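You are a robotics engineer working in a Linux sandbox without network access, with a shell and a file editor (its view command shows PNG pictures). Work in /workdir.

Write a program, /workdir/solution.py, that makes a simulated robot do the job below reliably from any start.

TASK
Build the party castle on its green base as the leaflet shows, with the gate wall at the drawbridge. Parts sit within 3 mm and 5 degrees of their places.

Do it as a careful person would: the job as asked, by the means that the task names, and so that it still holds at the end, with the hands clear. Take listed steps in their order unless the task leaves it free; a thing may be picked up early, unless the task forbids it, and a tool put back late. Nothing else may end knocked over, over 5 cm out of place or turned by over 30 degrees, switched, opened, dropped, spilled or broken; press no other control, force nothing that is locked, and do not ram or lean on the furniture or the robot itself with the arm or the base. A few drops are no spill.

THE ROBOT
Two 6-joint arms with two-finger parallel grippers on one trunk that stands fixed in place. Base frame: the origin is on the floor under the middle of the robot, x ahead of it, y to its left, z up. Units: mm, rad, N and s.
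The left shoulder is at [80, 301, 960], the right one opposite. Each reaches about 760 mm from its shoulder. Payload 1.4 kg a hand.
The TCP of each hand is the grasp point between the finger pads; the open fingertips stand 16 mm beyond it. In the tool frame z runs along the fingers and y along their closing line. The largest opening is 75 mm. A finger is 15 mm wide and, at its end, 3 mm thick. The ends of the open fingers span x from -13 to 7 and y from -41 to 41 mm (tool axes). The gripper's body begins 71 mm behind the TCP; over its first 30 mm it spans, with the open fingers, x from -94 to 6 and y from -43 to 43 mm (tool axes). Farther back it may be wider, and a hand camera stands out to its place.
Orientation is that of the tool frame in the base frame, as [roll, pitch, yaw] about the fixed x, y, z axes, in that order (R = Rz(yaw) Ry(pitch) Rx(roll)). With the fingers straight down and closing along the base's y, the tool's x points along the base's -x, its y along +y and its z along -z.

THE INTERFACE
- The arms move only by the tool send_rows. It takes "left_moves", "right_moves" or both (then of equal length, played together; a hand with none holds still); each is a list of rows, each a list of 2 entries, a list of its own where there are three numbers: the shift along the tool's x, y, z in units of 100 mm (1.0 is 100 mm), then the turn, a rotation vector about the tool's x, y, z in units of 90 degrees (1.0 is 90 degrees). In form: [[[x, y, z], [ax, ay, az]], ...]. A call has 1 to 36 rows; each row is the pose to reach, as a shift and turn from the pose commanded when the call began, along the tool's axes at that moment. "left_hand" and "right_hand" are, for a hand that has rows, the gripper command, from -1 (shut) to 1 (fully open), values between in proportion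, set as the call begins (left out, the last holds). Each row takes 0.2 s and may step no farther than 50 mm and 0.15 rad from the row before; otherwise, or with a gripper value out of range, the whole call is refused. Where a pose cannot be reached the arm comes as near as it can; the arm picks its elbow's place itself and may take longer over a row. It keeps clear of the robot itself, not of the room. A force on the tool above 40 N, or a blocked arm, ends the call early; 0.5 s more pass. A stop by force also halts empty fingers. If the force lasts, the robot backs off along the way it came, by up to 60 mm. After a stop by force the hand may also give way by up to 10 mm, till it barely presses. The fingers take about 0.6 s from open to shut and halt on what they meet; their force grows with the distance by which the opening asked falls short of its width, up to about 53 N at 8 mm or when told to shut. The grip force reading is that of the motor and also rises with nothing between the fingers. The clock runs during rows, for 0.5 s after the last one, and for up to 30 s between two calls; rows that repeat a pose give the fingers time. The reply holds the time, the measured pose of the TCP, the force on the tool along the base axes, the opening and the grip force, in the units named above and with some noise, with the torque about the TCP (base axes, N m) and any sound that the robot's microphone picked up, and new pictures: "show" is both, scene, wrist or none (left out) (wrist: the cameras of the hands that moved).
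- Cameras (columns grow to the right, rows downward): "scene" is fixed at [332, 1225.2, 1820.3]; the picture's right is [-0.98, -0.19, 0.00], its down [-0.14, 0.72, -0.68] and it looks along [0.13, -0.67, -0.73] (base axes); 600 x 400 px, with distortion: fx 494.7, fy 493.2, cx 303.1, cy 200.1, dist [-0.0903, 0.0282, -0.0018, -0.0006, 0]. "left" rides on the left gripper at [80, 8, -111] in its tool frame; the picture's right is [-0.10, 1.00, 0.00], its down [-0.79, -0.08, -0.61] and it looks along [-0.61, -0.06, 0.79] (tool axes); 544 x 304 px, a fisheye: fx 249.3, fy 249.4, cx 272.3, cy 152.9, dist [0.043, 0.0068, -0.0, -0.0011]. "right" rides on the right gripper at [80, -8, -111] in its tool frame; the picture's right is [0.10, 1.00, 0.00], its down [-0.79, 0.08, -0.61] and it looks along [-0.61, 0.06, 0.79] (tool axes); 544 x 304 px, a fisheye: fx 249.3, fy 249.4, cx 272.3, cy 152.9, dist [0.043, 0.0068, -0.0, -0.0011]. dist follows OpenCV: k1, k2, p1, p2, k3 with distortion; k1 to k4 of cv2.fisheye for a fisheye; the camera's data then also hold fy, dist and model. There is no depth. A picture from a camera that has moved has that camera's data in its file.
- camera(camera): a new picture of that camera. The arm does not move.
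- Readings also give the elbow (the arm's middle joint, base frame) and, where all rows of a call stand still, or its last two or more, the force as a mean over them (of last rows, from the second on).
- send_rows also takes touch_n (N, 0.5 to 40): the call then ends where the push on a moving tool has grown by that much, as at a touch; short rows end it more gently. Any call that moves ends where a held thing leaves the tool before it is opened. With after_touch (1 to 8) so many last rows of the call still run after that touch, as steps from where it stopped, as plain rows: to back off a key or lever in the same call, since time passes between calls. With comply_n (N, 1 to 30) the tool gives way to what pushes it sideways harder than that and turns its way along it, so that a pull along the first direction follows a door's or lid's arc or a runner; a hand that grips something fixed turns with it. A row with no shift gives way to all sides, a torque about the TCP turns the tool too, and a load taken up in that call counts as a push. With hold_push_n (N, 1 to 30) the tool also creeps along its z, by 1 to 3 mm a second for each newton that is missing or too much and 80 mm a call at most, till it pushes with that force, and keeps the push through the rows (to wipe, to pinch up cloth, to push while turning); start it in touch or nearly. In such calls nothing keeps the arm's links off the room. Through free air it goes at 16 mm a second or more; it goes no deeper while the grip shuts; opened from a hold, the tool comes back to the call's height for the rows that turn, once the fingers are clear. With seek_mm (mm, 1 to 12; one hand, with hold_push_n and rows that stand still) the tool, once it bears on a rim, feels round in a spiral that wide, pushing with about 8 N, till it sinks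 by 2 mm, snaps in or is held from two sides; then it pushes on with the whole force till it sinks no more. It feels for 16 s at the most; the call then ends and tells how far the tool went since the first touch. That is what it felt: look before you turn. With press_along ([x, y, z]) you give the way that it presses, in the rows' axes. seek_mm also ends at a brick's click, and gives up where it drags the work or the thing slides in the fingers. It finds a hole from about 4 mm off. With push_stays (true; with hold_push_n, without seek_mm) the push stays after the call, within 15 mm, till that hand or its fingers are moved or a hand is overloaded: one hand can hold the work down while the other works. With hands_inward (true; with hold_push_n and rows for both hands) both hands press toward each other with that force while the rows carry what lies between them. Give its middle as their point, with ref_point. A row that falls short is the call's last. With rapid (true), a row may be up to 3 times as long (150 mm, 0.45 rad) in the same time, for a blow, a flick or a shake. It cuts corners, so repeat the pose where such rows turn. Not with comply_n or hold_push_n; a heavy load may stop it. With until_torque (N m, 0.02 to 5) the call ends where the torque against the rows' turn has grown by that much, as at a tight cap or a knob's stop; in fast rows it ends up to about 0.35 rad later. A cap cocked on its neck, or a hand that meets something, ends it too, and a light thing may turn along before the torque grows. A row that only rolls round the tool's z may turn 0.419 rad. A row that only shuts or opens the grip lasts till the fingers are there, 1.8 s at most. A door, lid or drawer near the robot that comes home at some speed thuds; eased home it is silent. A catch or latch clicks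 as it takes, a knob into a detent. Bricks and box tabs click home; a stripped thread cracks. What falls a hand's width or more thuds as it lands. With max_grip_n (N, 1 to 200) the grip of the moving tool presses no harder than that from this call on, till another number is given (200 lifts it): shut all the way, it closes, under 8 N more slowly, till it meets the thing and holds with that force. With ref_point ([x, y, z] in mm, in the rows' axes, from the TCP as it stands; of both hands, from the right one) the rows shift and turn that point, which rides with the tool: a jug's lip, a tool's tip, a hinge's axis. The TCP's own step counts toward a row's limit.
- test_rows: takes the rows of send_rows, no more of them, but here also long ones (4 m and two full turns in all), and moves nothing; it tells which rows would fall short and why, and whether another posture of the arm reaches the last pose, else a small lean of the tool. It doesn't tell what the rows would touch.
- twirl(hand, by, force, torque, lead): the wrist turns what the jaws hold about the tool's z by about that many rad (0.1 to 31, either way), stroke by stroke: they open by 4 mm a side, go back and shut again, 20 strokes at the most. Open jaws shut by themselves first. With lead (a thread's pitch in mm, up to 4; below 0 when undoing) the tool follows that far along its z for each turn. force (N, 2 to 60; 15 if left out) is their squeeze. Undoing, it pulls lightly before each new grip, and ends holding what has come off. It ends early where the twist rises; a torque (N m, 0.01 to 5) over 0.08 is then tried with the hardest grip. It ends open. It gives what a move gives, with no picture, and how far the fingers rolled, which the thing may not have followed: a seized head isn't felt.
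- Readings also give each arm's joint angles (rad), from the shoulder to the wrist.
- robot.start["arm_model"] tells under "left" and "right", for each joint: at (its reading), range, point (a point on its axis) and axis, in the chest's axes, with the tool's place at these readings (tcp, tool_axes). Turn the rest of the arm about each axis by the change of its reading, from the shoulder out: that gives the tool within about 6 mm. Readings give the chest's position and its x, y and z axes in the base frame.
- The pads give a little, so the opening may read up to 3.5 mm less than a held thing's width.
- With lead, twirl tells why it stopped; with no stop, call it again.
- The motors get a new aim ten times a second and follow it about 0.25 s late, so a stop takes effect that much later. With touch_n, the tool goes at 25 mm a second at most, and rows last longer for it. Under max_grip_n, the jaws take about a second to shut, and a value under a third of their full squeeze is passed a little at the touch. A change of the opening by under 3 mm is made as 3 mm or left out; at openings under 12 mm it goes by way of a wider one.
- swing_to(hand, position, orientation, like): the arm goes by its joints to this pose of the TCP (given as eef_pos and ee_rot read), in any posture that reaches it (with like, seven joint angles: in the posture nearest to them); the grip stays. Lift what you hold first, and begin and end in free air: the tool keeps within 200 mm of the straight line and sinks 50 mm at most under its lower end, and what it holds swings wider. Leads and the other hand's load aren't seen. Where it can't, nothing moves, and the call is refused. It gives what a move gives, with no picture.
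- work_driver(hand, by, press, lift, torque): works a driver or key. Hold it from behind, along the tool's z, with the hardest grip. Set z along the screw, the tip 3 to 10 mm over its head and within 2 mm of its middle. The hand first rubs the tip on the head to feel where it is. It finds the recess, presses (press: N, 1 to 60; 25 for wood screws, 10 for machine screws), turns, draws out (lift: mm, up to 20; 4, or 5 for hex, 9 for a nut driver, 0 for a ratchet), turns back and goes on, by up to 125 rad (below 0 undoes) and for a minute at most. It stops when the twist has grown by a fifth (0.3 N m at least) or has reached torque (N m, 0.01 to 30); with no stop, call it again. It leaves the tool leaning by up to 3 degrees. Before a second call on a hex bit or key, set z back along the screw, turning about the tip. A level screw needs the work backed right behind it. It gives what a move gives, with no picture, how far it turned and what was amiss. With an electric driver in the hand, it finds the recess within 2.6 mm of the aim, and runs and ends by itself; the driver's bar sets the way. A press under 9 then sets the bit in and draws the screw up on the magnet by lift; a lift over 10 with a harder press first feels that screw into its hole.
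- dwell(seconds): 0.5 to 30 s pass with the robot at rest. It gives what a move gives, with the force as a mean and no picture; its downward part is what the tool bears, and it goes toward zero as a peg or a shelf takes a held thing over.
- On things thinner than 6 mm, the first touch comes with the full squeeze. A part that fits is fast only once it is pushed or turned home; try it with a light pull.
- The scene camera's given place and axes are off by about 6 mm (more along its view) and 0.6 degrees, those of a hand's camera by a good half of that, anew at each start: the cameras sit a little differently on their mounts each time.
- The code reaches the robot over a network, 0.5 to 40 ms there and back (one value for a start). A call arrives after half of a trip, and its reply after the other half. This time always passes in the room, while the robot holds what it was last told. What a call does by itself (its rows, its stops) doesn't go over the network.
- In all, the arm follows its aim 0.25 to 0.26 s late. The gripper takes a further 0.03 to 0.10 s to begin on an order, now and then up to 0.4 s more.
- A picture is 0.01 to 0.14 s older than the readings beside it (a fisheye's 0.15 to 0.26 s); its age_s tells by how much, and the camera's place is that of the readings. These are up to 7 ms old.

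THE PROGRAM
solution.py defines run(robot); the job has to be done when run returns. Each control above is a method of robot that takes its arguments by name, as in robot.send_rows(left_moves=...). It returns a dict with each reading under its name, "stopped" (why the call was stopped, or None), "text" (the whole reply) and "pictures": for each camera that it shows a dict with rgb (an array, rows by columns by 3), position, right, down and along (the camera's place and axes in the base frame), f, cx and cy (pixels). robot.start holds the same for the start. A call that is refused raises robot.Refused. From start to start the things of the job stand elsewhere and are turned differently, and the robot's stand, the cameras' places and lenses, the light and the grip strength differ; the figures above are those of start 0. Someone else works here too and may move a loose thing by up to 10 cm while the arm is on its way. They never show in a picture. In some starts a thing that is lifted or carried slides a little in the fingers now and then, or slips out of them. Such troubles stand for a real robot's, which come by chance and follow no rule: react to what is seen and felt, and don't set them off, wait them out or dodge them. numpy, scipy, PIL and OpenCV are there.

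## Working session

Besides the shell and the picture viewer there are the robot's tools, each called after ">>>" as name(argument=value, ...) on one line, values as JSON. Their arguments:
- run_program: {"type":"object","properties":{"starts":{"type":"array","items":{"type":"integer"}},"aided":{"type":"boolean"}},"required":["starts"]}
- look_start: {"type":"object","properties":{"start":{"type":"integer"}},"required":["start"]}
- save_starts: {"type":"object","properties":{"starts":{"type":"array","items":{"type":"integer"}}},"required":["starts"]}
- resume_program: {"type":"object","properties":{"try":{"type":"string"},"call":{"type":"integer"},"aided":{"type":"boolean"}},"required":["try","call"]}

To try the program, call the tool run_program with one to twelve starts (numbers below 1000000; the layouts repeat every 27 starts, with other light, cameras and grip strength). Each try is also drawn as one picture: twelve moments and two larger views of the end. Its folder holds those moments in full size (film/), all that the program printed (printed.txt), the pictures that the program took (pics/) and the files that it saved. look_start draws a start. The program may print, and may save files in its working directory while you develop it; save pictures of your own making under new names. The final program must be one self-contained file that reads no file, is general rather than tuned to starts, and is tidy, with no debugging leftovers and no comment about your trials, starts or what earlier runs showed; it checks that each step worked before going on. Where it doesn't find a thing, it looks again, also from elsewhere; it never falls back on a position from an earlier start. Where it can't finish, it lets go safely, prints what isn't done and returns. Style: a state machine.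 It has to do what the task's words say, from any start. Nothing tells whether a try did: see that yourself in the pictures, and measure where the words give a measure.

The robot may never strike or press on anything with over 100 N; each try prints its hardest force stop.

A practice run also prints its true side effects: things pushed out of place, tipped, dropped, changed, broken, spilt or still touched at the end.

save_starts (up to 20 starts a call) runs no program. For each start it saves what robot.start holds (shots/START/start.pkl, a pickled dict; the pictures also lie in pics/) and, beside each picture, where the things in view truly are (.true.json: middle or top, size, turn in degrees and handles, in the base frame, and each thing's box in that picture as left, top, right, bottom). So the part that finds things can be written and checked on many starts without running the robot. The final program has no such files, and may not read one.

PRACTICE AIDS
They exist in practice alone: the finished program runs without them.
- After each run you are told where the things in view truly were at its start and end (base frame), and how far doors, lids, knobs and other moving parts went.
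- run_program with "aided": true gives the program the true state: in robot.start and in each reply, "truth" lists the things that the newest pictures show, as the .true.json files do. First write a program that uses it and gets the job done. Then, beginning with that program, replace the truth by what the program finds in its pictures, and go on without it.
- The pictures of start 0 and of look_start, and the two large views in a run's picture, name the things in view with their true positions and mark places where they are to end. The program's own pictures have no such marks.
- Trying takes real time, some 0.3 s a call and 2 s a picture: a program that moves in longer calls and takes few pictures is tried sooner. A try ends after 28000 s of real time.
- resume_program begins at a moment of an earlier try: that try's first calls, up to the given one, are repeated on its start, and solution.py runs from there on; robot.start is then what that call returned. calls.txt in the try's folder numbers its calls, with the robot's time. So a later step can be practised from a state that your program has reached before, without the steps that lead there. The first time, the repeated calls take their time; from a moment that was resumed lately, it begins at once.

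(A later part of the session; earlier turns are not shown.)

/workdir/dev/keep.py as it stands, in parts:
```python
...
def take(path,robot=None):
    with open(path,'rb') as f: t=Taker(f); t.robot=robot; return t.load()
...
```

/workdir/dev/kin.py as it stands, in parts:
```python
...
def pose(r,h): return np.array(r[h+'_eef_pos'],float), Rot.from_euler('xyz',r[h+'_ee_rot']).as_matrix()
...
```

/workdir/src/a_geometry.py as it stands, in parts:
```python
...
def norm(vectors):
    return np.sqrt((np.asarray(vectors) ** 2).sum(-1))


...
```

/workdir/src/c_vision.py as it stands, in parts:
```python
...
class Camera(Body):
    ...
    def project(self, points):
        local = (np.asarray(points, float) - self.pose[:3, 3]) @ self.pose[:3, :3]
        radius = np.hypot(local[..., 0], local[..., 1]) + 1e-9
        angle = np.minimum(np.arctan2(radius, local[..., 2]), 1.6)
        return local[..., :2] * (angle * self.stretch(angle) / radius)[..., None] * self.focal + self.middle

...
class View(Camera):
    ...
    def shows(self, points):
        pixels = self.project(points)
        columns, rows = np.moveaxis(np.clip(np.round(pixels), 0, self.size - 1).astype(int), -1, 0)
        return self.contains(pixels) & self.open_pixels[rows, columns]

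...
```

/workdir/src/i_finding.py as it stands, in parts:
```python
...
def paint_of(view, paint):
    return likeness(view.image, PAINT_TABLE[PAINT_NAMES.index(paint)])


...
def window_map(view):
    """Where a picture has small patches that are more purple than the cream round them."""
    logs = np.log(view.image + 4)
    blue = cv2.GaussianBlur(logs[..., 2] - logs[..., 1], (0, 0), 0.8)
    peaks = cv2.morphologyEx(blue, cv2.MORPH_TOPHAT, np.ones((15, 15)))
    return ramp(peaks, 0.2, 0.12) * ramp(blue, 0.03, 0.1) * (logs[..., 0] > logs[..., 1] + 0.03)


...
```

```bash
cd /workdir && cp solution.py old/solution_032.py && cat dev/m_run.py && cat dev/sm.sh dev/lg.sh && cat dev/replay.py | head -80
```

```text
def run(robot):
    opt=dict(l.split('=') for l in open('/workdir/dev/options.txt').read().split())
    resumed=robot.start.get('clock',0)>0.5
    rec=Recorder(robot); LOG=open('log.txt','w',buffering=1); FITS=[]; t0=time.process_time()
    def log(*a): print(f'{rec.calls:4d} {rec.clock:6.0f}',*a,file=LOG)
    G_['log']=log
    if resumed:
        b=take(opt['resume'],rec); rec.calls=b.call; state=getattr(b,b.state)
        for a in b.arms: a.note(robot.start)
        b.__dict__.setdefault('side',None)
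        for s,p in b.placed.items():
            if getattr(p,'stance',None) is None: p.stance=inverse(b.base.pose)@p.pose if s in FLAGS+ROOFS else s.pose
    else: b=Builder(rec); state=b.prepare
    cur=['']
    NAME={'tower':'castle tower','wall':'castle wall','gate':'gate wall','flag':'castle flag','base':'castle base'}
    def things(t): return t['things'] if isinstance(t,dict) and 'things' in t else [x for v in t.values() for x in things(v)] if isinstance(t,dict) else t
    def true(p):
        if rec.truth is None: return ''
        T=[t for t in things(rec.truth) if t['name']==NAME.get(p.kind,'tower roof')]; c=p.centre
        if not T: return 'true?'
        t=min(T,key=lambda t:norm(t['centre']-c)); per={'tower':90,'wall':180,'gate':180}.get(p.kind,360)
        return f"true {np.int32(np.round(t['centre']-c))} L{t['tilt']}"+('' if 'roof' in p.kind else f" Y{wrap(t['yaw']-yaw_of(p.pose)/DEG,per):.0f}")
    seen={}
    def watch(t):
        now={}
        for x in things(t): now.setdefault(x['name'],[]).append(np.array(x['centre']))
            for c in v:
                if k in seen and ('castle' in k or 'roof' in k or 'gate' in k) and min(norm(c-o) for o in seen[k])>4 and (b.part is None or norm(c-b.part.centre)>45) and (b.take is None or norm(c-b.arm.tool[:3,3])>75) and all(norm(c-q.centre)>9 for q in b.things()) and b.fixtures: log('   TRULY MOVED',k,c)
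            seen.setdefault(k,[]).extend(c for c in v if all(norm(c-o)>1 for o in seen[k]))
    rec.watch=watch
    def patch(owner,name):
        def deco(g):
            f=owner[name] if isinstance(owner,dict) else getattr(owner,name)
            h=lambda *a,**k:g(f,*a,**k); h.__name__=name
            owner.__setitem__(name,h) if isinstance(owner,dict) else setattr(owner,name,h)
        return deco
    @patch(Arm,'look')
    def _(f,a):
        v=f(a); v.number=rec.calls; v.side=a.side; return v
    last=[None]
    @patch(G_,'fit')
    def _(f,*a,**k):
        r=f(*a,**k); last[0]=r[0]; return r
    def record(tag):
        by={}
        for s in last[0] or []:
            if len(s.points):
                m=np.full(len(s.points),np.nan); m[s.found]=s.misses()[0]
                by.setdefault((s.view.number,s.view.side),[]).append(np.column_stack([s.view.project(apply(s.body.pose,s.points)),m]).astype(np.float32))
        for k,v in by.items(): FITS.append((tag,*k,np.vstack(v)))
    def agr(body): return '/'.join(f'{s.agreeing()}:{len(s.points)}' for s in last[0] if s.body is body)
    quiet=[0]
    @patch(Workshop,'gone')
    def _(f,w,v):
        quiet[0]=1; r=f(w,v); quiet[0]=0
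        if r: log('   GONE',[(p.kind,np.int32(p.centre).tolist(),true(p)) for p in r])
        return r
    @patch(Workshop,'confirm')
    def _(f,w,th,views,*a,**k):
        p=th.pose; r=f(w,th,views,*a,**k)
        if views and (not quiet[0] or r is False):
            record(cur[0]); log('   confirm',th.kind,r,fmt(difference(th.pose,p)),agr(th),('tool-miss',fmt(difference(w.arm.tool,th.pose@w.take.tool))) if cur[0]=='grasp' and not w.arm.load else '',true(th))
        return r
    @patch(Workshop,'fit_castle')
    def _(f,w,views,part=None,*a,**k):
        if not a:
            w.p0=[v.pose for v in views],w.base.pose; r=f(w,views,part); record(cur[0])
            for s,q in [(None,w.base),*w.placed.items()]:
                if shown(r,[q]) is False or cur[0]=='inspect': log('   ABSENT' if shown(r,[q]) is False else '   seen',s and s.name,agr(q),fmt(difference(q.pose,w.base.pose@s.pose)) if s else '',true(q))
            return r
        p,B=w.p0; r=f(w,views,part,*a,**k); record(cur[0])
        log('   castle base',agr(w.base),fmt(difference(w.base.pose,B))[[0,1,5]],'part',agr(part),'cam',*[norm(difference(v.pose,q)[:3]).round(1) for v,q in zip(views,p)],*(('off',fmt(difference(part.pose,w.seat(w.slot)))) if part and (cur[0]!='line_up' or part.pose[2,3]<w.entry()[2,3]+5) else ()),true(part))
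        return r
    @patch(Workshop,'find_slide')
    def _(f,w,a,views):
        p=a.load.pose; f(w,a,views); d=difference(a.load.pose,p)
        if len(views)==1 or norm(d[:3])>3:
            last[0]=[Sighting(v,a.load,w.things()) for v in views]; [s.search(1.5) for s in last[0]]; record('slide')
            log('   SLID' if norm(d[:3])>5 else '   hold',fmt(d),agr(a.load),a.opening,true(a.load))
    @patch(Builder,'watch_flag')
    def _(f,w):
        r=f(w); log('   flag twist %.1f'%(w.twist/DEG),'lean %.1f'%(lean_of(w.part.pose)/DEG),agr(w.part),'tool-miss',fmt(difference(r,w.take.pose@w.take.tool)),'touch %.1f'%touching(r,w.part.pose,w.side or 1),true(w.part)); return r
    @patch(Arm,'send')
    def _(f,a,aims,*x,**k):
        a0=a.aim
        try: return f(a,aims,*x,**k)
        except Trouble as e:
            if 'reach' in str(e): keep((a.sign,a0,np.array(aims),a.other.read,str(e)),f'reach_{rec.calls}.pkl')
            raise
    @patch(Arm,'dipped')
    def _(f,a,h):
        r=f(a,h); log('     miss',np.round(difference(r[1],b.entry())*[1,1,1,1/DEG,1/DEG,1/DEG],2)[[0,1,3,4,5]],'h %.1f'%(a.load.pose[2,3]-h),'hold',fmt(difference(a.hold,inverse(b.take.grasp.tool)))); return r
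    for n in('shake_to','dip','trim','shake'):
        @patch(Arm,n)
        def _(f,a,*x,n=n):
            r=f(a,*x); log('    ',n,*((np.flatnonzero(x[1])+1,) if n=='shake' else ('F',a.force))); return r
    @patch(Arm,'grip')
    def _(f,a,o,*x,**k):
        r=f(a,o,*x,**k)
        if cur[0] in('grasp','push_home','set_down','turn_flag'): log('   grip',o,'->',a.opening,'F',a.force)
        return r
    @patch(Workshop,'recognise')
    def _(f,w,views):
        n=len(w.parts); f(w,views); log('   found',*[f'{p.kind}{np.int32(p.centre)}L{lean_of(p.pose)/DEG:.0f}' for p in w.parts[n:]],[(x.kind,np.int32(x.pose[:2,3]).tolist()) for x in w.fixtures],'missing',dict(w.missing()))
        if w.missing() and 'views' in opt: keep(w,f'views_{rec.calls}.pkl')
    class Stop(Exception): pass
    STATES=[n for n in vars(Builder) if n in 'prepare take_stock choose approach grasp set_down carry line_up push_home check_place recover finish post_observer inspect turn_flag reach_flag'.split()]
    for n in STATES:
        @patch(Builder,n)
        def _(f,w,n=n):
            cur[0]=n
            if n in('choose','recover'):
                w.call=rec.calls; w.state=n; w.sightings=None; v=w.views; w.views=[]; keep(w,f'ck_{rec.calls}.pkl'); w.views=v
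                with open('fits.pkl','wb') as o: pickle.dump(FITS,o)
            if len(w.placed)>=int(opt.get('parts',99)) and n=='choose' or w.troubles>int(opt.get('troubles',99)): raise Stop
            log(n.upper()); t=time.process_time()
            try: r=f(w)
            except (Trouble,w.refused) as e: log('  TROUBLE',e); w.said=getattr(w,'said',[])+[f'{rec.calls} {n} {e}'[:90]]; raise
            if n=='choose' and r==w.approach:
                k=w.take; T=k.pose@k.tool
                log('  ->',w.slot.name,np.int32(w.part.centre),k.arm.side,'pinch',k.grasp.pinch,'tilt %.0f'%(math.acos(-T[2,2])/DEG),'in part %.0f'%(math.acos(-k.grasp.tool[2,2])/DEG),'skew %.0f'%(k.skew/DEG),'open',k.opening,'rest',None if w.rest is None else (np.int32(w.rest[:3,3]),round(lean_of(w.rest)/DEG)),'cpu %.0f'%(time.process_time()-t))
            return r
    G_['print']=lambda *a,**k:(__import__('builtins').print(*a,**k) if k else log('PRINT',*a))
    try: experiment(b) if 'experiment' in G_ else b.run(getattr(b,state.__name__ if not resumed else b.state))
    except Stop: pass
    except Exception: log(traceback.format_exc()); b.said=getattr(b,'said',[])+[traceback.format_exc()[-200:]]
    with open('fits.pkl','wb') as o: pickle.dump(FITS,o)
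    b.views=[]; b.sightings=None; keep(b,'end.pkl')
    log('END placed',len(b.placed),'troubles',b.troubles,'cpu',round(time.process_time()-t0))
    __import__('builtins').print(len(b.placed),'placed')
#!/bin/sh
# sm.sh RUN : summary of the logs
for d in /workdir/runs/$1*; do echo "$(basename $d) $(tail -1 $d/log.txt) shakes $(grep -c ' shake' $d/log.txt) dips $(grep -c ' dip ' $d/log.txt)"; grep -E "TROUBLE|SLID|GONE|ABSENT|TRULY|Error|PRINT [NT][oh]" $d/log.txt | grep -v "castle is built" | sed 's/  */ /g' | cut -c1-${2:-150} | head -${3:-8}; done
#!/bin/sh
# lg.sh RUN from to
awk -v a=$2 -v b=$3 '$1>=a && $1<=b' /workdir/runs/$1/log.txt | sed -e "s/('tool-miss', array(/T/; s/('off', array(/off/; s/))//; s/,//g; s/  */ /g; s/\[ /[/g; s/ \]/]/g; s/^ //" | cut -d' ' -f1,3- | grep -v PRINT | cut -c1-${4:-170}
exec(open('/workdir/dev/env.py').read())
import re
class Run:
    def __init__(s,name):
        s.r=r='/workdir/runs/'+name
        pics=sorted((p for p in glob.glob(r+'/pics/*.png') if not os.path.basename(p).startswith('000_')),key=lambda p:int(os.path.basename(p).split('_')[0]))
        calls=[int(l.split()[0]) for l in open(r+'/calls.txt') if l.split()[-1]=='camera']; s.M=dict(zip(calls[::-1],pics[::-1]))
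        s.log=open(r+'/log.txt').read().splitlines(); s.cks=sorted(int(re.findall(r'ck_(\d+)',p)[0]) for p in glob.glob(r+'/ck_*.pkl'))
    def ck(s,n): return take(f'{s.r}/ck_{n}.pkl')
    def marks(s,word): return [int(l.split()[0]) for l in s.log if l.split()[2:3]==[word]]
    def view(s,n,b):
        p=s.M[n]; a=b.arms['right' in os.path.basename(p)]; d=json.load(open(p[:-3]+'json')); d['rgb']=cv2.imread(p)[:,:,::-1]
        a.read=a.aim=backward(a.sign,camera_pose(d)@inverse(a.given_mount)); a.picture=d
        v=View(d,a.calibration.camera(a.read,a.strain),a.gripper(),TRUNK+a.other.bodies()); v.arm,v.read,v.strain,v.number=a,a.read,a.strain,n
        return v
```

```bash
cd /workdir && cat src/b_shapes.py src/c_vision.py
```

```text
# ---------------------------------------------------------------- shapes

# Colours as log(red / green) and log(blue / green), how far they may be washed out or deepened
# (as shares of that), how far they may stray sideways, and the range of their brightness.
PAINTS = {
    "green": (-0.66, -0.74, 0.45, 2.5, 0.30, 10, 300),
    "brown": (0.52, -0.42, 0.65, 2.0, 0.20, 10, 300),
    "purple": (0.42, 0.76, 0.45, 2.0, 0.22, 10, 300),
    "blue": (-0.60, 0.52, 0.50, 2.5, 0.25, 10, 300),
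    "pink": (0.55, 0.28, 0.50, 2.0, 0.17, 30, 300),
    "yellow": (0.15, -1.05, 0.62, 2.0, 0.20, 45, 300),
    "wood": (0.17, -0.40, 0.62, 1.6, 0.11, 45, 300),
    "cream": (0.05, -0.15, 0.15, 1.75, 0.10, 55, 300),
    "grey": (-0.03, 0.07, -0.4, 3.5, 0.10, 48, 300),
    "stone": (-0.10, 0.0, -0.7, 2.2, 0.16, 38, 300),  # grey as it may look in shade and in the light of its neighbours
    "black": (0.01, -0.01, -12.0, 12.0, 0.15, -10, 95),
    "board": (0.19, -0.07, 0.3, 2.0, 0.10, 15, 130),
}
PAINT_NAMES = list(PAINTS)
PAINT_TABLE = np.array(list(PAINTS.values()), np.float32)
OUTLINE, DARKER = -1, -2  # what lies beyond an edge, where that is not a paint


class Solid:
    """A convex piece of a thing."""

    def __init__(self, corners, paint=None, bevel=0.0):
        self.corners = np.asarray(corners, float)
        self.paint, self.bevel = paint, bevel
        self.hull = ConvexHull(self.corners)
        self.planes = np.unique(self.hull.equations.round(5), axis=0)

    def edges(self):
        """Yields the ends of each edge and the normals of its two faces."""
        hull = self.hull
        for i, neighbours in enumerate(hull.neighbors):
            for k, j in enumerate(neighbours):
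                first, second = hull.equations[i, :3], hull.equations[j, :3]
                if j > i and first @ second < 0.9999:
                    yield *self.corners[np.delete(hull.simplices[i], k)], first, second

    def skin(self, spacing):
        """Points all over the surface, with their normals."""
        points, normals = [], []
        for simplex, plane in zip(self.hull.simplices, self.hull.equations):
            a, b, c = self.corners[simplex]
            n = math.ceil(max(norm(a - b), norm(b - c), norm(c - a)) / spacing * 1.5)
            shares = np.array([(i, j, n - i - j) for i in range(n + 1) for j in range(n + 1 - i)]) / n
            points.append(shares @ [a, b, c])
            normals.append(np.tile(plane[:3], (len(shares), 1)))
        points, normals = np.vstack(points), np.vstack(normals)
        kept = np.unique(np.round(points / spacing), axis=0, return_index=True)[1]
        return points[kept], normals[kept]


def box(xs, ys, zs, paint=None, bevel=0.0):
    return Solid(list(itertools.product(xs, ys, zs)), paint, bevel)


def circle(radius, z, count):
    return [(radius * math.cos(a), radius * math.sin(a), z) for a in np.arange(count) * 2 * math.pi / count]


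def turned(profile, count, paint=None):
    return Solid([corner for radius, z in profile for corner in circle(radius, z, count)], paint)


class Mark:
    """Lines on a face, running anticlockwise round a patch of paint, or with that paint on their left."""

    def __init__(self, corners, normal, inside, beyond, closed=True):
        corners = np.asarray(corners, float)
        self.lines = list(zip(corners, np.roll(corners, -1, 0)))[:None if closed else -1]
        self.normal, self.inside, self.beyond = np.asarray(normal, float), inside, beyond


class Shape:
    """A rigid thing: solids that hide and obstruct, and the edges by which it is found in pictures."""

    def __init__(self, solids, marks=(), spacing=2.5, hull=None):
        """The outline is that of the painted solids, or that of `hull` if one is given."""
        self.solids = solids
        self.corners = np.vstack([solid.corners for solid in solids])
        self.centre = (self.corners.min(0) + self.corners.max(0)) / 2
        self.radius = norm(self.corners - self.centre).max()
        self.planes = np.vstack([solid.planes for solid in solids]).astype(np.float32)
        self.starts = np.cumsum([0] + [len(solid.planes) for solid in solids[:-1]])
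        rows = []
        for solid in [hull] if hull else solids:
            if solid.paint:
                rows += [self.edge_rows(a, b, first, second, solid.bevel, solid.paint, OUTLINE, spacing)
                         for a, b, first, second in solid.edges()]
        for mark in marks:
            rows += [self.edge_rows(a, b, mark.normal, mark.normal, 0, mark.inside, mark.beyond, spacing)
                     for a, b in mark.lines]
        self.edges = np.vstack(rows) if rows else np.zeros((0, 15))

    @staticmethod
    def edge_rows(start, end, first, second, bevel, inside, beyond, spacing):
        points = along(start, end, spacing, 1.0)
        paints = [PAINT_NAMES.index(paint) if paint in PAINTS else paint for paint in (inside, beyond)]
        common = np.concatenate([unit(end - start), first, second, [bevel], paints])
        return np.hstack([points, np.tile(common, (len(points), 1))])

    def distance(self, points):
        """How far points lie outside (a little short near corners); negative inside."""
        heights = self.planes[:, :3] @ np.asarray(points, np.float32).T + self.planes[:, 3:]
        return np.maximum.reduceat(heights, self.starts).min(0)

    def hides(self, eye, points, grow=0.0):
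        """Whether the shape, grown by so much, lies between the eye and each point."""
        rays = points - eye
        share = np.clip((rays @ (self.centre - eye)) / (rays * rays).sum(1), 0, 1)
        near = norm(eye + share[:, None] * rays - self.centre) < self.radius + 2 * abs(grow)
        hidden = np.zeros(len(points), bool)
        if near.any():
            height = (self.planes[:, :3] @ eye + self.planes[:, 3] - grow).astype(np.float32)[:, None]
            slope = self.planes[:, :3] @ rays[near].astype(np.float32).T
            crossing = -height / np.where(abs(slope) < 1e-6, 1e-6, slope)
            enter = np.maximum.reduceat(np.where(slope <= -1e-6, crossing, 0), self.starts)
            leave = np.minimum.reduceat(np.where(slope <= -1e-6, 1, crossing), self.starts)
            hidden[near] = (np.maximum(enter, 0) < np.minimum(leave, 1)).any(0)
        return hidden

    def visible_edges(self, eye):
        """Edge points that the eye sees: places, directions, outward directions and the paints on both sides.
        A flat face that is seen almost edge on mirrors the room, and its far edges are left out."""
        rays = unit(self.edges[:, :3] - eye)
        first, second = (self.edges[:, 6:9] * rays).sum(1), (self.edges[:, 9:12] * rays).sum(1)
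        outline = self.edges[:, 14] == OUTLINE
        glancing = (np.minimum(first, second) > -0.08) & ((self.edges[:, 6:9] * self.edges[:, 9:12]).sum(1) < 0.5)
        kept = np.where(outline, (first * second < 0) & ~glancing, first < -0.2) & (abs((self.edges[:, 3:6] * rays).sum(1)) < 0.96)
        rows, rays, outline = self.edges[kept], rays[kept], outline[kept]
        normals = rows[:, 6:9] + rows[:, 9:12]
        outward = unit(cross(rays, rows[:, 3:6]))
        outward[outline] *= np.sign((outward * normals).sum(1))[outline, None]
        points = rows[:, :3] + rows[:, 12:13] * (outward - normals)
        beside = rows[:, :3] + 1.0 * outward + 400 * rays
        kept = ~self.hides(eye, np.where(outline[:, None], beside, points - 1.5 * rays))
        return points[kept], rows[kept, 3:6], outward[kept], rows[kept, 13:15].astype(int)


def rectangle(xs, ys, z=0.0):
    return [(xs[0], ys[0], z), (xs[1], ys[0], z), (xs[1], ys[1], z), (xs[0], ys[1], z)]


# The castle as the leaflet shows it, in the frame of the base's top; the drawbridge points along -y.
SOCKETS = [(-70, -65), (70, -65), (70, 75), (-70, 75)]
SOCKET_HALF, SOCKET_DEPTH, BASE_HEIGHT = 22.7, 8.0, 18.0
TOWER_HALF, TOWER_HEIGHT, PEG_HEIGHT = 22.0, 100.0, 10.0
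GROOVE_HALF, GROOVE_DEPTH = 4.0, 6.0
WINDOW_MIDDLE, WINDOW_HALF, WINDOW_HEIGHTS = 13.0, 3.0, (66.0, 84.0)
WALL_HALF, WALL_THICK, WALL_HEIGHT, GATE_HEIGHT = 53.0, 6.0, 62.0, 78.0
MERLON, MERLON_HEIGHT = 106 / 7, 8.0
ROOF_RADIUS, ROOF_SKIRT, ROOF_HEIGHT, ROOF_TOP, ROOF_HOLE = 27.0, 13.0, 54.0, 6.75, 3.8
POLE_RADIUS, FLAG_HEIGHT, PENNANT_LENGTH, PENNANT_HEIGHT = 2.5, 62.0, 34.5, 22.0

# The boards that the walls and the flags come on, in frames on the table under their middles.
BOARD_HEIGHT, BOARD_ROW = 9.0, (-93, -31, 31, 93)
RACK_PLACES = [standing(x, 55, BOARD_HEIGHT, -math.pi / 2) for x in BOARD_ROW]
STAND_PLACES = [standing(x, -80, 7, -math.pi / 2) for x in BOARD_ROW]

# The leaflet leans back from its lower edge, which lies along y; it is known by two of its green pictures.
PAGE = turn(Y, 30 * DEG) @ turn(Z, -math.pi / 2) @ turn(X, math.pi / 2)
PAGE_PATCHES = [rectangle((106.5, 195), (15, 109)), [(-197, 188, 0), (-143, 162, 0), (-106, 193, 0), (-158, 213, 0)]]


def base_shape():
    marks = [Mark(rectangle((x - SOCKET_HALF, x + SOCKET_HALF), (y - SOCKET_HALF, y + SOCKET_HALF))[::-1],
                  Z, "green", DARKER) for x, y in SOCKETS]
    marks.append(Mark(np.roll(rectangle((-18, 18), (-108.5, -69)), -1, 0), Z, "brown", "green", closed=False))
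    xs, ys, heights = (-105, 105), (-110, 110), (-BASE_HEIGHT, 0)
    (left, front), (right, back) = SOCKETS[0], SOCKETS[2]

    def strips(low, first, second, high):
        return [(low, first - SOCKET_HALF), (first + SOCKET_HALF, second - SOCKET_HALF), (second + SOCKET_HALF, high)]

    solids = [box(xs, ys, (-BASE_HEIGHT, -SOCKET_DEPTH))]
    solids += [box(strip, ys, heights) for strip in strips(xs[0], left, right, xs[1])]
    solids += [box(xs, strip, heights) for strip in strips(ys[0], front, back, ys[1])]
    return Shape(solids, marks, spacing=3.5, hull=box(xs, ys, heights, "green", 0.5))


def tower_shape():
    core, heights = TOWER_HALF - GROOVE_DEPTH, (0, TOWER_HEIGHT)
    top = TOWER_HEIGHT + PEG_HEIGHT
    solids = [box((-core, core), (-core, core), heights),
              turned([(6, TOWER_HEIGHT), (6, top - 1.5), (4.5, top)], 16)]
    marks = []
    for x, y in itertools.product((-1, 1), repeat=2):
        solids.append(box((x * GROOVE_HALF, x * TOWER_HALF), (y * GROOVE_HALF, y * TOWER_HALF), heights, "cream", 0.5))
    for quarter in range(4):
        face = turn(Z, quarter * math.pi / 2) @ frame((0, -TOWER_HALF, 0)) @ turn(X, math.pi / 2)
        for side in (-1, 1):
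            window = rectangle((side * WINDOW_MIDDLE - WINDOW_HALF, side * WINDOW_MIDDLE + WINDOW_HALF), WINDOW_HEIGHTS)
            marks.append(Mark(apply(face, window), face[:3, 2], "purple", "cream"))
            rim = [(side * GROOVE_HALF, TOWER_HEIGHT - 2, 0), (side * GROOVE_HALF, 2, 0)][::side]
            marks.append(Mark(apply(face, rim), face[:3, 2], "cream", DARKER, closed=False))
    return Shape(solids, marks)


def wall_shape(height, paint):
    faces, top = (-WALL_THICK / 2, WALL_THICK / 2), height - MERLON_HEIGHT
    solids = [box((-WALL_HALF, WALL_HALF), faces, (0, top), paint, 0.4)]
    for left in np.linspace(-WALL_HALF, WALL_HALF - MERLON, 4):
        solids.append(box((left, left + MERLON), faces, (top - 2, height), paint, 0.4))
    return Shape(solids)


def roof_shape(paint):
    cone = turned([(ROOF_RADIUS, 0), (ROOF_RADIUS, ROOF_SKIRT), (ROOF_TOP, ROOF_HEIGHT)], 40, paint)
    return Shape([cone], [Mark(circle(ROOF_HOLE, ROOF_HEIGHT, 12)[::-1], Z, paint, DARKER)])


def flag_shape():
    outline = [(POLE_RADIUS, FLAG_HEIGHT - PENNANT_HEIGHT), (PENNANT_LENGTH, FLAG_HEIGHT - PENNANT_HEIGHT / 2),
               (POLE_RADIUS, FLAG_HEIGHT)]
    pennant = Solid([(x, y, z) for x, z in outline for y in (-1.5, 1.5)], "yellow")
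    return Shape([turned([(POLE_RADIUS, 0), (POLE_RADIUS, FLAG_HEIGHT)], 16, "wood"), pennant], spacing=1.5)


def board_shape(fittings):
    return Shape([box((-139, 139), (-134, 134), (0, BOARD_HEIGHT), "board"), *fittings], spacing=5.0)


def leaflet_shape():
    corners = apply(PAGE, rectangle((-210, 210), (0, 297)))
    return Shape([Solid(np.vstack([corners, corners * [1, 1, 0]]))],
                 [Mark(apply(PAGE, patch), PAGE[:3, 2], "green", "cream") for patch in PAGE_PATCHES], spacing=3.0)


SHAPES = {
    "rack": board_shape([box((x - 13, x + 13), (y - 8, y + 8), (0, 21)) for x in BOARD_ROW for y in (20, 90)]),
    "stand": board_shape([box((-115, 115), (-92, -68), (BOARD_HEIGHT, 27), "wood")]), "leaflet": leaflet_shape(),
    "base": base_shape(), "tower": tower_shape(), "flag": flag_shape(),
    "wall": wall_shape(WALL_HEIGHT, "stone"), "gate": wall_shape(GATE_HEIGHT, "pink"),
    "blue roof": roof_shape("blue"), "purple roof": roof_shape("purple"),
}


# ---------------------------------------------------------------- pictures and fitting


def ramp(values, level, width):
    return np.clip((values - level) / width + 0.5, 0, 1)


def likeness(colours, paint):
    """How much colours look like a paint (a row of PAINT_TABLE, or one for each), from 0 to 1."""
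    red, blue, least, most, stray, darkest, brightest = np.moveaxis(paint, -1, 0)
    logs = np.log(np.maximum(colours, 0) + 4)
    a, b = logs[..., 0] - logs[..., 1], logs[..., 2] - logs[..., 1]
    size = np.hypot(red, blue)
    depth, aside = (a * red + b * blue) / size, abs(a * blue - b * red) / size
    light = (colours[..., 0] + colours[..., 1] + colours[..., 2]) / 3
    soft = 0.04 + 0.2 * size
    return (ramp(depth, least * size, soft) * ramp(-depth, -most * size, soft) * ramp(-aside, -stray, 0.7 * stray)
            * ramp(light, darkest, 20) * ramp(-light, -brightest, 30))


class Body:
    """A shape, or a camera, at a pose."""

    def __init__(self, pose, shape=None):
        self.pose, self.shape = pose, shape

    def hides(self, eye, points, grow=0.0):
        back = inverse(self.pose)
        return self.shape.hides(apply(back, eye), apply(back, points), grow)

    def distance(self, points):
        return self.shape.distance((points - self.pose[:3, 3]) @ self.pose[:3, :3])

    @property
    def centre(self):
        return apply(self.pose, self.shape.centre)

    @property
    def corners(self):
        return apply(self.pose, self.shape.corners)


def camera_pose(picture):
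    left, _, right = np.linalg.svd(np.array([picture["right"], picture["down"], picture["along"]], float).T)
    return frame(picture["position"], left @ right)


class Camera(Body):
    """A hand's fisheye camera at a pose; `gripper` is the hand in the camera's own frame."""

    def __init__(self, picture, pose, gripper, screens=()):
        super().__init__(pose)
        self.size = np.array(np.shape(picture["rgb"])[1::-1])
        self.focal = np.array([picture["f"], picture["fy"]])
        self.middle = np.array([picture["cx"], picture["cy"]])
        self.lens = np.asarray(picture["dist"], float)
        self.gripper, self.screens = gripper, list(screens)

    def stretch(self, angle):
        square = angle * angle
        return 1 + square * (self.lens[0] + square * (self.lens[1] + square * (self.lens[2] + square * self.lens[3])))

    def project(self, points):
        local = (np.asarray(points, float) - self.pose[:3, 3]) @ self.pose[:3, :3]
        radius = np.hypot(local[..., 0], local[..., 1]) + 1e-9
        angle = np.minimum(np.arctan2(radius, local[..., 2]), 1.6)
        return local[..., :2] * (angle * self.stretch(angle) / radius)[..., None] * self.focal + self.middle

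    def local_rays(self, pixels):
        flat = (np.asarray(pixels, float) - self.middle) / self.focal
        radius = angle = norm(flat) + 1e-12
        for _ in range(5):
            angle = radius / self.stretch(angle)
        return np.concatenate([flat * (np.sin(angle) / radius)[..., None], np.cos(angle)[..., None]], -1)

    def rays(self, pixels):
        return self.local_rays(pixels) @ self.pose[:3, :3].T

    def on_level(self, pixels, height):
        rays = self.rays(pixels)
        return self.pose[:3, 3] + rays * ((height - self.pose[2, 3]) / np.minimum(rays[..., 2], -1e-3))[..., None]

    def contains(self, pixels, border=3):
        inside = ((pixels > border) & (pixels < self.size - 1 - border)).all(-1)
        return inside & (norm(pixels - self.middle) < 1.08 * self.focal[0])

    def unhidden(self, points, others, grow=2.0):
        """Which points are in the picture with none of the other bodies in front."""
        seen = self.contains(self.project(points))
        eye = self.pose[:3, 3]
        short = points - unit(points - eye) * 2 * grow
        for body in itertools.chain([Body(self.pose @ self.gripper.pose, self.gripper.shape)], self.screens, others):
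            if seen.any():
                seen[seen] = ~body.hides(eye, short[seen], grow)
        return seen


class View(Camera):
    """A hand camera's picture, balanced on the gripper's grey."""

    def __init__(self, picture, pose, gripper, screens=()):
        super().__init__(picture, pose, gripper, screens)
        rgb = np.asarray(picture["rgb"], np.float32)
        grey = rgb[-22:-4, 215:330].mean((0, 1)) + 4
        self.image = cv2.GaussianBlur(rgb * (grey.mean() / grey), (0, 0), 0.6)

    def open_pixels(self):
        """The pixels that the camera's own hand leaves free."""
        mask = np.zeros(self.image.shape[:2], np.uint8)
        for solid in self.gripper.shape.solids:
            outline = self.project(apply(self.pose @ self.gripper.pose, solid.skin(15)[0]))
            cv2.fillConvexPoly(mask, cv2.convexHull(np.round(outline).astype(np.int32)), 1)
        return cv2.dilate(mask, np.ones((7, 7))) == 0

    def shows(self, points):
        pixels = self.project(points)
        columns, rows = np.moveaxis(np.clip(np.round(pixels), 0, self.size - 1).astype(int), -1, 0)
        return self.contains(pixels) & self.open_pixels[rows, columns]

    def colours(self, pixels):
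        pixels = np.asarray(pixels, np.float32)
        return cv2.remap(self.image, pixels[..., 0], pixels[..., 1], cv2.INTER_CUBIC, borderMode=cv2.BORDER_REPLICATE)


class Sighting:
    """The edges of one body in one picture: where they should be, and where they are found."""

    def __init__(self, view, body, others=()):
        self.view, self.body = view, body
        eye = apply(inverse(body.pose), view.pose[:3, 3])
        edges = body.shape.visible_edges(eye)
        seen = view.unhidden(apply(body.pose, edges[0]), [other for other in others if other is not body])
        self.points, self.directions, self.outward, self.paints = (values[seen] for values in edges)
        self.found = np.zeros(len(self.points), bool)
        self.normals = np.zeros((len(self.points), 3))

    def search(self, reach):
        """Looks across each edge, up to `reach` pixels to either side, for the step in colour that belongs to it."""
        if not len(self.points):
            return
        view, pose = self.view, self.body.pose
        pixels, ahead, outside = view.project(apply(pose, [self.points, self.points + 0.1 * self.directions,
                                                           self.points + 0.1 * self.outward]))
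        tangent = unit(ahead - pixels)
        across = tangent[:, ::-1] * [1, -1]
        across *= np.sign(((outside - pixels) * across).sum(1))[:, None]
        steps = np.arange(-reach - 2.5, reach + 2.6, 0.5)
        lines = pixels[:, None] + steps[:, None] * across[:, None]
        colours = (view.colours(lines + 0.6 * tangent[:, None]) + view.colours(lines - 0.6 * tangent[:, None])) / 2
        slope = norm(colours[:, 2:] - colours[:, :-2])[:, 3:-3]
        inner, outer, steps = colours[:, :-8], colours[:, 8:], steps[4:-4]
        inside, beyond = self.paints[:, :1], self.paints[:, 1:]
        fitting = np.where(beyond == OUTLINE, 1 - 0.7 * likeness(outer, PAINT_TABLE[inside]),
                           np.where(beyond == DARKER, ramp(inner[..., 1] / (outer[..., 1] + 1), 1.1, 0.12),
                                    0.3 + 0.7 * likeness(outer, PAINT_TABLE[beyond])))
        merit = likeness(inner, PAINT_TABLE[inside]) * fitting * np.minimum(slope / 12, 1)
        peaks = (slope[:, 1:-1] >= slope[:, 2:]) & (slope[:, 1:-1] > slope[:, :-2]) & (merit[:, 1:-1] > 0.2)
        merit = merit[:, 1:-1] * peaks * np.exp(-(steps[1:-1] / (reach + 1)) ** 2)
        rows, best = np.arange(len(merit)), merit.argmax(1) + 1
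        before, peak, after = (slope[rows, best + k] for k in (-1, 0, 1))
        offset = steps[best] + 0.25 * (before - after) / np.minimum(before - 2 * peak + after, -1e-6)
        edge = pixels + across * np.clip(offset, -reach - 1, reach + 1)[:, None]
        self.found = (merit[rows, best - 1] > 0) & view.contains(edge)
        rays = view.local_rays(edge)
        normals = unit(cross(rays, view.local_rays(edge + tangent)))
        self.normals = normals * np.sign((normals * (view.local_rays(edge + across) - rays)).sum(1))[:, None]

    def misses(self):
        """The misses in pixels at the edges found, and how they change with steps of the body and of the camera."""
        points = apply(self.body.pose, self.points[self.found])
        rays = points - self.view.pose[:3, 3]
        normals = self.normals[self.found] @ self.view.pose[:3, :3].T * (self.view.focal[0] / norm(rays))[:, None]
        return ((normals * rays).sum(1), np.hstack([normals, cross(points - self.body.pose[:3, 3], normals)]),
                -np.hstack([normals, cross(rays, normals)]))

    def agreeing(self, limit=1.0):
        return int((abs(self.misses()[0]) < limit).sum())


def spread(shift, angle):
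    """The weight matrix for standard errors in mm and in degrees, each one number or three."""
    return np.diag(np.concatenate([np.broadcast_to(shift, 3), np.broadcast_to(angle, 3) * DEG]) ** -2.0)


class Belief:
    """What is known of a body's pose beforehand, by itself or relative to another body."""

    def __init__(self, body, weight, pose=None, anchor=None):
        self.body, self.weight, self.anchor = body, weight, anchor
        self.pose = body.pose if pose is None else pose

    def miss(self):
        """The miss, and how it changes with a step of each body that it ties."""
        if self.anchor is None:
            return difference(self.body.pose, self.pose), [(self.body, np.eye(6))]
        lever = -np.eye(6)
        lever[:3, 3:] = cross(np.eye(3), self.body.pose[:3, 3] - self.anchor.pose[:3, 3])
        return difference(self.body.pose, self.anchor.pose @ self.pose), [(self.body, np.eye(6)), (self.anchor, lever)]


def adjust(sightings, beliefs, scale):
    """Moves the bodies that have beliefs so that the edges found fit best; returns each one's covariance."""
    bodies = list(dict.fromkeys(belief.body for belief in beliefs))
    slots = {body: slice(6 * i, 6 * i + 6) for i, body in enumerate(bodies)}
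    for _ in range(3):
        normal, gradient = np.zeros((6 * len(bodies),) * 2), np.zeros(6 * len(bodies))
        terms = []
        for belief in beliefs:
            miss, slopes = belief.miss()
            terms.append((miss, [(body, slope, belief.weight @ slope) for body, slope in slopes]))
        for sighting in sightings:
            miss, by_body, by_view = sighting.misses()
            weight = (1 / (1 + (miss / scale) ** 2) / (1.5 * scale) ** 2)[:, None]
            terms.append((miss, [(sighting.body, by_body, weight * by_body), (sighting.view, by_view, weight * by_view)]))
        for miss, slopes in terms:
            slopes = [entry for entry in slopes if entry[0] in slots]
            for body, _, weighted in slopes:
                gradient[slots[body]] += weighted.T @ miss
                for other, slope, _ in slopes:
                    normal[slots[body], slots[other]] += weighted.T @ slope
        covariance = np.linalg.inv(normal)
        step = -covariance @ gradient
        for body, slot in slots.items():
            body.pose = nudge(body.pose, step[slot])
    return {body: covariance[slot, slot] for body, slot in slots.items()}


def fit(views, bodies, beliefs, others=(), reaches=(8, 4, 2, 1.5)):
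    """Fits bodies (and cameras) to pictures, from coarse to fine; returns the sightings and the covariances."""
    everything = list(dict.fromkeys([*bodies, *others]))
    for stage, reach in enumerate(reaches):
        if stage == 0 or reaches[stage - 1] > 3:
            sightings = [Sighting(view, body, everything) for view in views for body in bodies]
        for sighting in sightings:
            sighting.search(reach)
        covariances = adjust(sightings, beliefs, max(0.35, reach / 4))
    return sightings, covariances
```

```bash
cd /workdir && dev/lg.sh 031_start87 0 200 260 | head -40; ls runs/031_start87; cat dev/env.py | head -40
```

```text
0 PREPARE
64 TAKE_STOCK
98 found gate[463 -201 778]L0 wall[586 -198 770]L0 wall[523 -199 770]L0 wall[399 -201 770]L0 blue roof[330 329 763]L16 blue roof[578 589 757]L0 purple roof[712 -336 756]L0 purple roof[536 -338 766]L0 tower[686 442 752]L90 tower[466 318 794]L0 tower[387 538 752
134 found [('leaflet' [736 445]) ('rack' [494 -256]) ('stand' [486 342])] missing {'tower': 1}
134 CHOOSE
134 -> front left tower [466 318 794] left pinch [0. 0. 72.] tilt 23 in part 23 skew 0 open 70.0 rest None cpu 1
134 APPROACH
139 GRASP
139 confirm tower True [-0.9 -0.7 -0.9 0.1 -0.1 -0.1] 236:262 T[24.9 82.7 164.8 26.4 -10.1 -15.3] true [-4 -2 1] L0 Y0
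141 confirm tower True [1.5 -0.1 -0.1 -0.3 0. 0.] 235:262/239:243 T[-9.7 9.1 51.5 0.9 0.1 -0.5] true [-6 -3 1] L0 Y0
143 confirm tower True [-0. 0.1 0.4 0. 0. -0.] 236:262/239:243/233:238 T[-2.4 3.6 18.5 0. 0.2 -0.1] true [-6 -3 1] L0 Y0
145 confirm tower True [-0.1 0.7 0.2 0.1 -0. 0.1] 235:262/239:243/233:238/228:238 T[1.2 2.5 0.9 0.3 -0. 0.1] true [-5 -3 0] L0 Y0
150 trim F [1.6 1.2 -3.4]
151 grip 0 -> 43.7 F [2.7 0.6 0.4]
153 grip 0 -> 43.7 F [2.6 1.1 -2.5]
154 hold [-1.1 -0.5 -1. -0.6 0.8 0.2] 218:225 43.7 true [-5 -2 1] L1 Y-1
154 CHOOSE
154 CARRY
155 POST_OBSERVER
158 LINE_UP
160 castle base 261:278/287:356 [0. -0.4 -0.] part 200:228/121:142 cam 0.7 0.5 true [-6 -4 0] L1 Y-1
161 shake_to F [-5.4 1.8 -1.6]
163 castle base 237:278/260:324 [-0.1 -0.4 -0.] part 207:228/118:142 cam 0.6 0.7 true [-6 -3 0] L1 Y-0
163 miss [-3.56 3.2 0.37 0.33 0.12] h 8.9 hold [1.3 -1. 0. 0.7 0.2 -0.6]
164 shake [4 5]
165 TRULY MOVED castle flag [582. 251. 769.]
166 castle base 235:274/272:327 [-0.2 -0.2 0.] part 203:228/130:143 cam 0.6 0.6 true [-6 -3 0] L2 Y-0
166 miss [0.5 0.02 -0.27 -0.3 -0.1] h 10.8 hold [1.2 -1.1 -0. 0.8 0.2 -0.5]
167 dip F [-7. 3.1 -0.1]
169 castle base 220:280/247:316 [-0.1 -0.1 0.] part 179:213/107:129 cam 0.3 0.6 off [-0.1 0.4 4.1 -0. 0.1 90.] true [-6 -3 0] L0 Y-0
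169 PUSH_HOME
172 castle base 214:283/251:316 [-0. 0.1 -0.] part 169:207/102:129 cam 0.5 0.6 off [0.2 0.5 -0.1 -0.1 -0. 90.2] true [-6 -3 0] L0 Y-1
173 grip 62.0 -> 61.7 F [2.9 -0.2 2.]
174 CHECK_PLACE
176 castle base 241:261/246:314 [0.1 -0. -0.] part 209:220/169:188 cam 1.2 1.0 off [-0.2 0.5 -0.1 0. 0.1 -0.5] true [-5 -3 0] L0 Y0
176 CHOOSE
176 -> front right tower [387 538 752] left pinch [0. 0. 72.] tilt 38 in part 52 skew 0 open 70.0 rest None cpu 1
176 APPROACH
181 GRASP
181 confirm tower True [-0.4 -0.9 -0.9 0.2 -0.1 -0.2] 202:210 T[-32.8 94.3 153. -5.9 -2.8 26.2] true [-4 -3 1] L90 Y-32
calls.txt
ck_134.pkl
ck_154.pkl
ck_176.pkl
ck_189.pkl
ck_208.pkl
ck_236.pkl
ck_324.pkl
ck_345.pkl
ck_351.pkl
ck_364.pkl
ck_407.pkl
ck_423.pkl
ck_514.pkl
ck_518.pkl
ck_604.pkl
ck_608.pkl
ck_694.pkl
ck_713.pkl
ck_719.pkl
ck_732.pkl
ck_763.pkl
end.pkl
film
film.png
fits.pkl
log.txt
pics
printed.txt
solution.py
views_134.pkl
views_243.pkl
views_254.pkl
views_288.pkl
views_324.pkl
views_428.pkl
views_442.pkl
views_478.pkl
views_514.pkl
views_523.pkl
views_534.pkl
views_568.pkl
views_604.pkl
views_613.pkl
views_624.pkl
views_658.pkl
views_694.pkl
views_98.pkl
import glob,json
for _f in sorted(glob.glob('/workdir/src/[a-z]_*.py'))+['/workdir/dev/keep.py']: exec(compile(open(_f).read(),_f,'exec'),globals())
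KIND={'castle base':'base','castle tower':'tower','castle wall':'wall','gate wall':'gate','castle flag':'flag'}
def truth(start):
    T={}
    for c in ['scene','left','right']:
        for t in json.load(open(f'/workdir/shots/{start%27}/pics/000_{c}.true.json'))['things']: T[(t['name'],tuple(t['centre']))]=t
    for t in T.values(): t['kind']=KIND.get(t['name']) or ('blue roof' if t['centre'][1]>0 else 'purple roof')
    return sorted(T.values(),key=lambda t:(t['kind'],t['centre'][0]))
```

View /workdir/runs/031_start87/film.png

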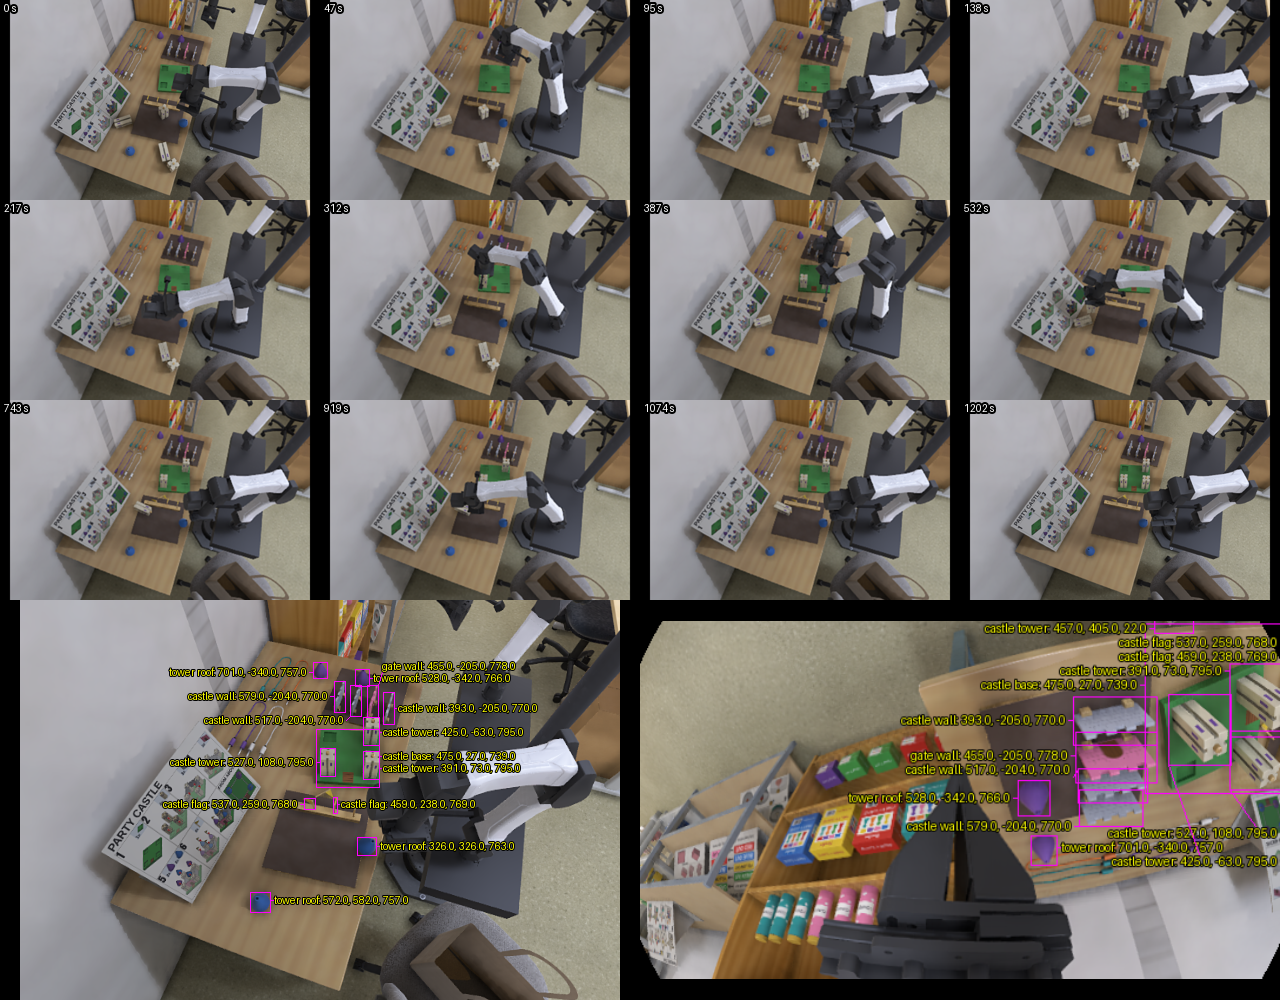

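```bash
cd /workdir && cat > dev/t40.py <<'EOF'
exec(open('/workdir/dev/env.py').read())
import sys
w=take(sys.argv[1]); tx,ty=map(float,sys.argv[2:4])
views=w.views
print(len(views),[ (p.kind,np.int32(p.centre).tolist()) for p in w.parts if p.kind=='tower'])
c=np.array([tx,ty,780.])
sel=[v for v in views if v.shows(c[None])[0]]
sel.sort(key=lambda v:norm(v.pose[:3,3]-c))
ims=[]
for v in sel[:8]:
    px=v.project(c); im=np.clip(v.image,0,255).astype(np.uint8).copy()
    wm=window_map(v)
    x0=int(np.clip(px[0]-80,0,544-160)); y0=int(np.clip(px[1]-70,0,304-140))
    a=im[y0:y0+140,x0:x0+160]; b=(np.dstack([wm,paint_of(v,'cream'),wm*0])*255).astype(np.uint8)[y0:y0+140,x0:x0+160]
    ims.append(cv2.resize(np.vstack([a,b]),None,fx=2,fy=2,interpolation=cv2.INTER_CUBIC))
    print(np.int32(v.pose[:3,3]),round(norm(v.pose[:3,3]-c)))
while len(ims)%4: ims.append(ims[0]*0)
cv2.imwrite('viz/a.png',np.vstack([np.hstack(ims[i:i+4]) for i in range(0,len(ims),4)])[:,:,::-1])
EOF
python3 dev/t40.py runs/031_start87/views_134.pkl 325 590
```

```text
54 [('tower', [686, 442, 752]), ('tower', [466, 318, 794]), ('tower', [387, 538, 752])]
[ 272  561 1078] 304
[ 310  502 1104] 337
[ 433  571 1120] 358
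[ 373  124 1094] 564
[ 214   -1 1016] 646
[176 -95 954] 722
[ 305  -96 1049] 738
[ 304 -209  966] 821
```

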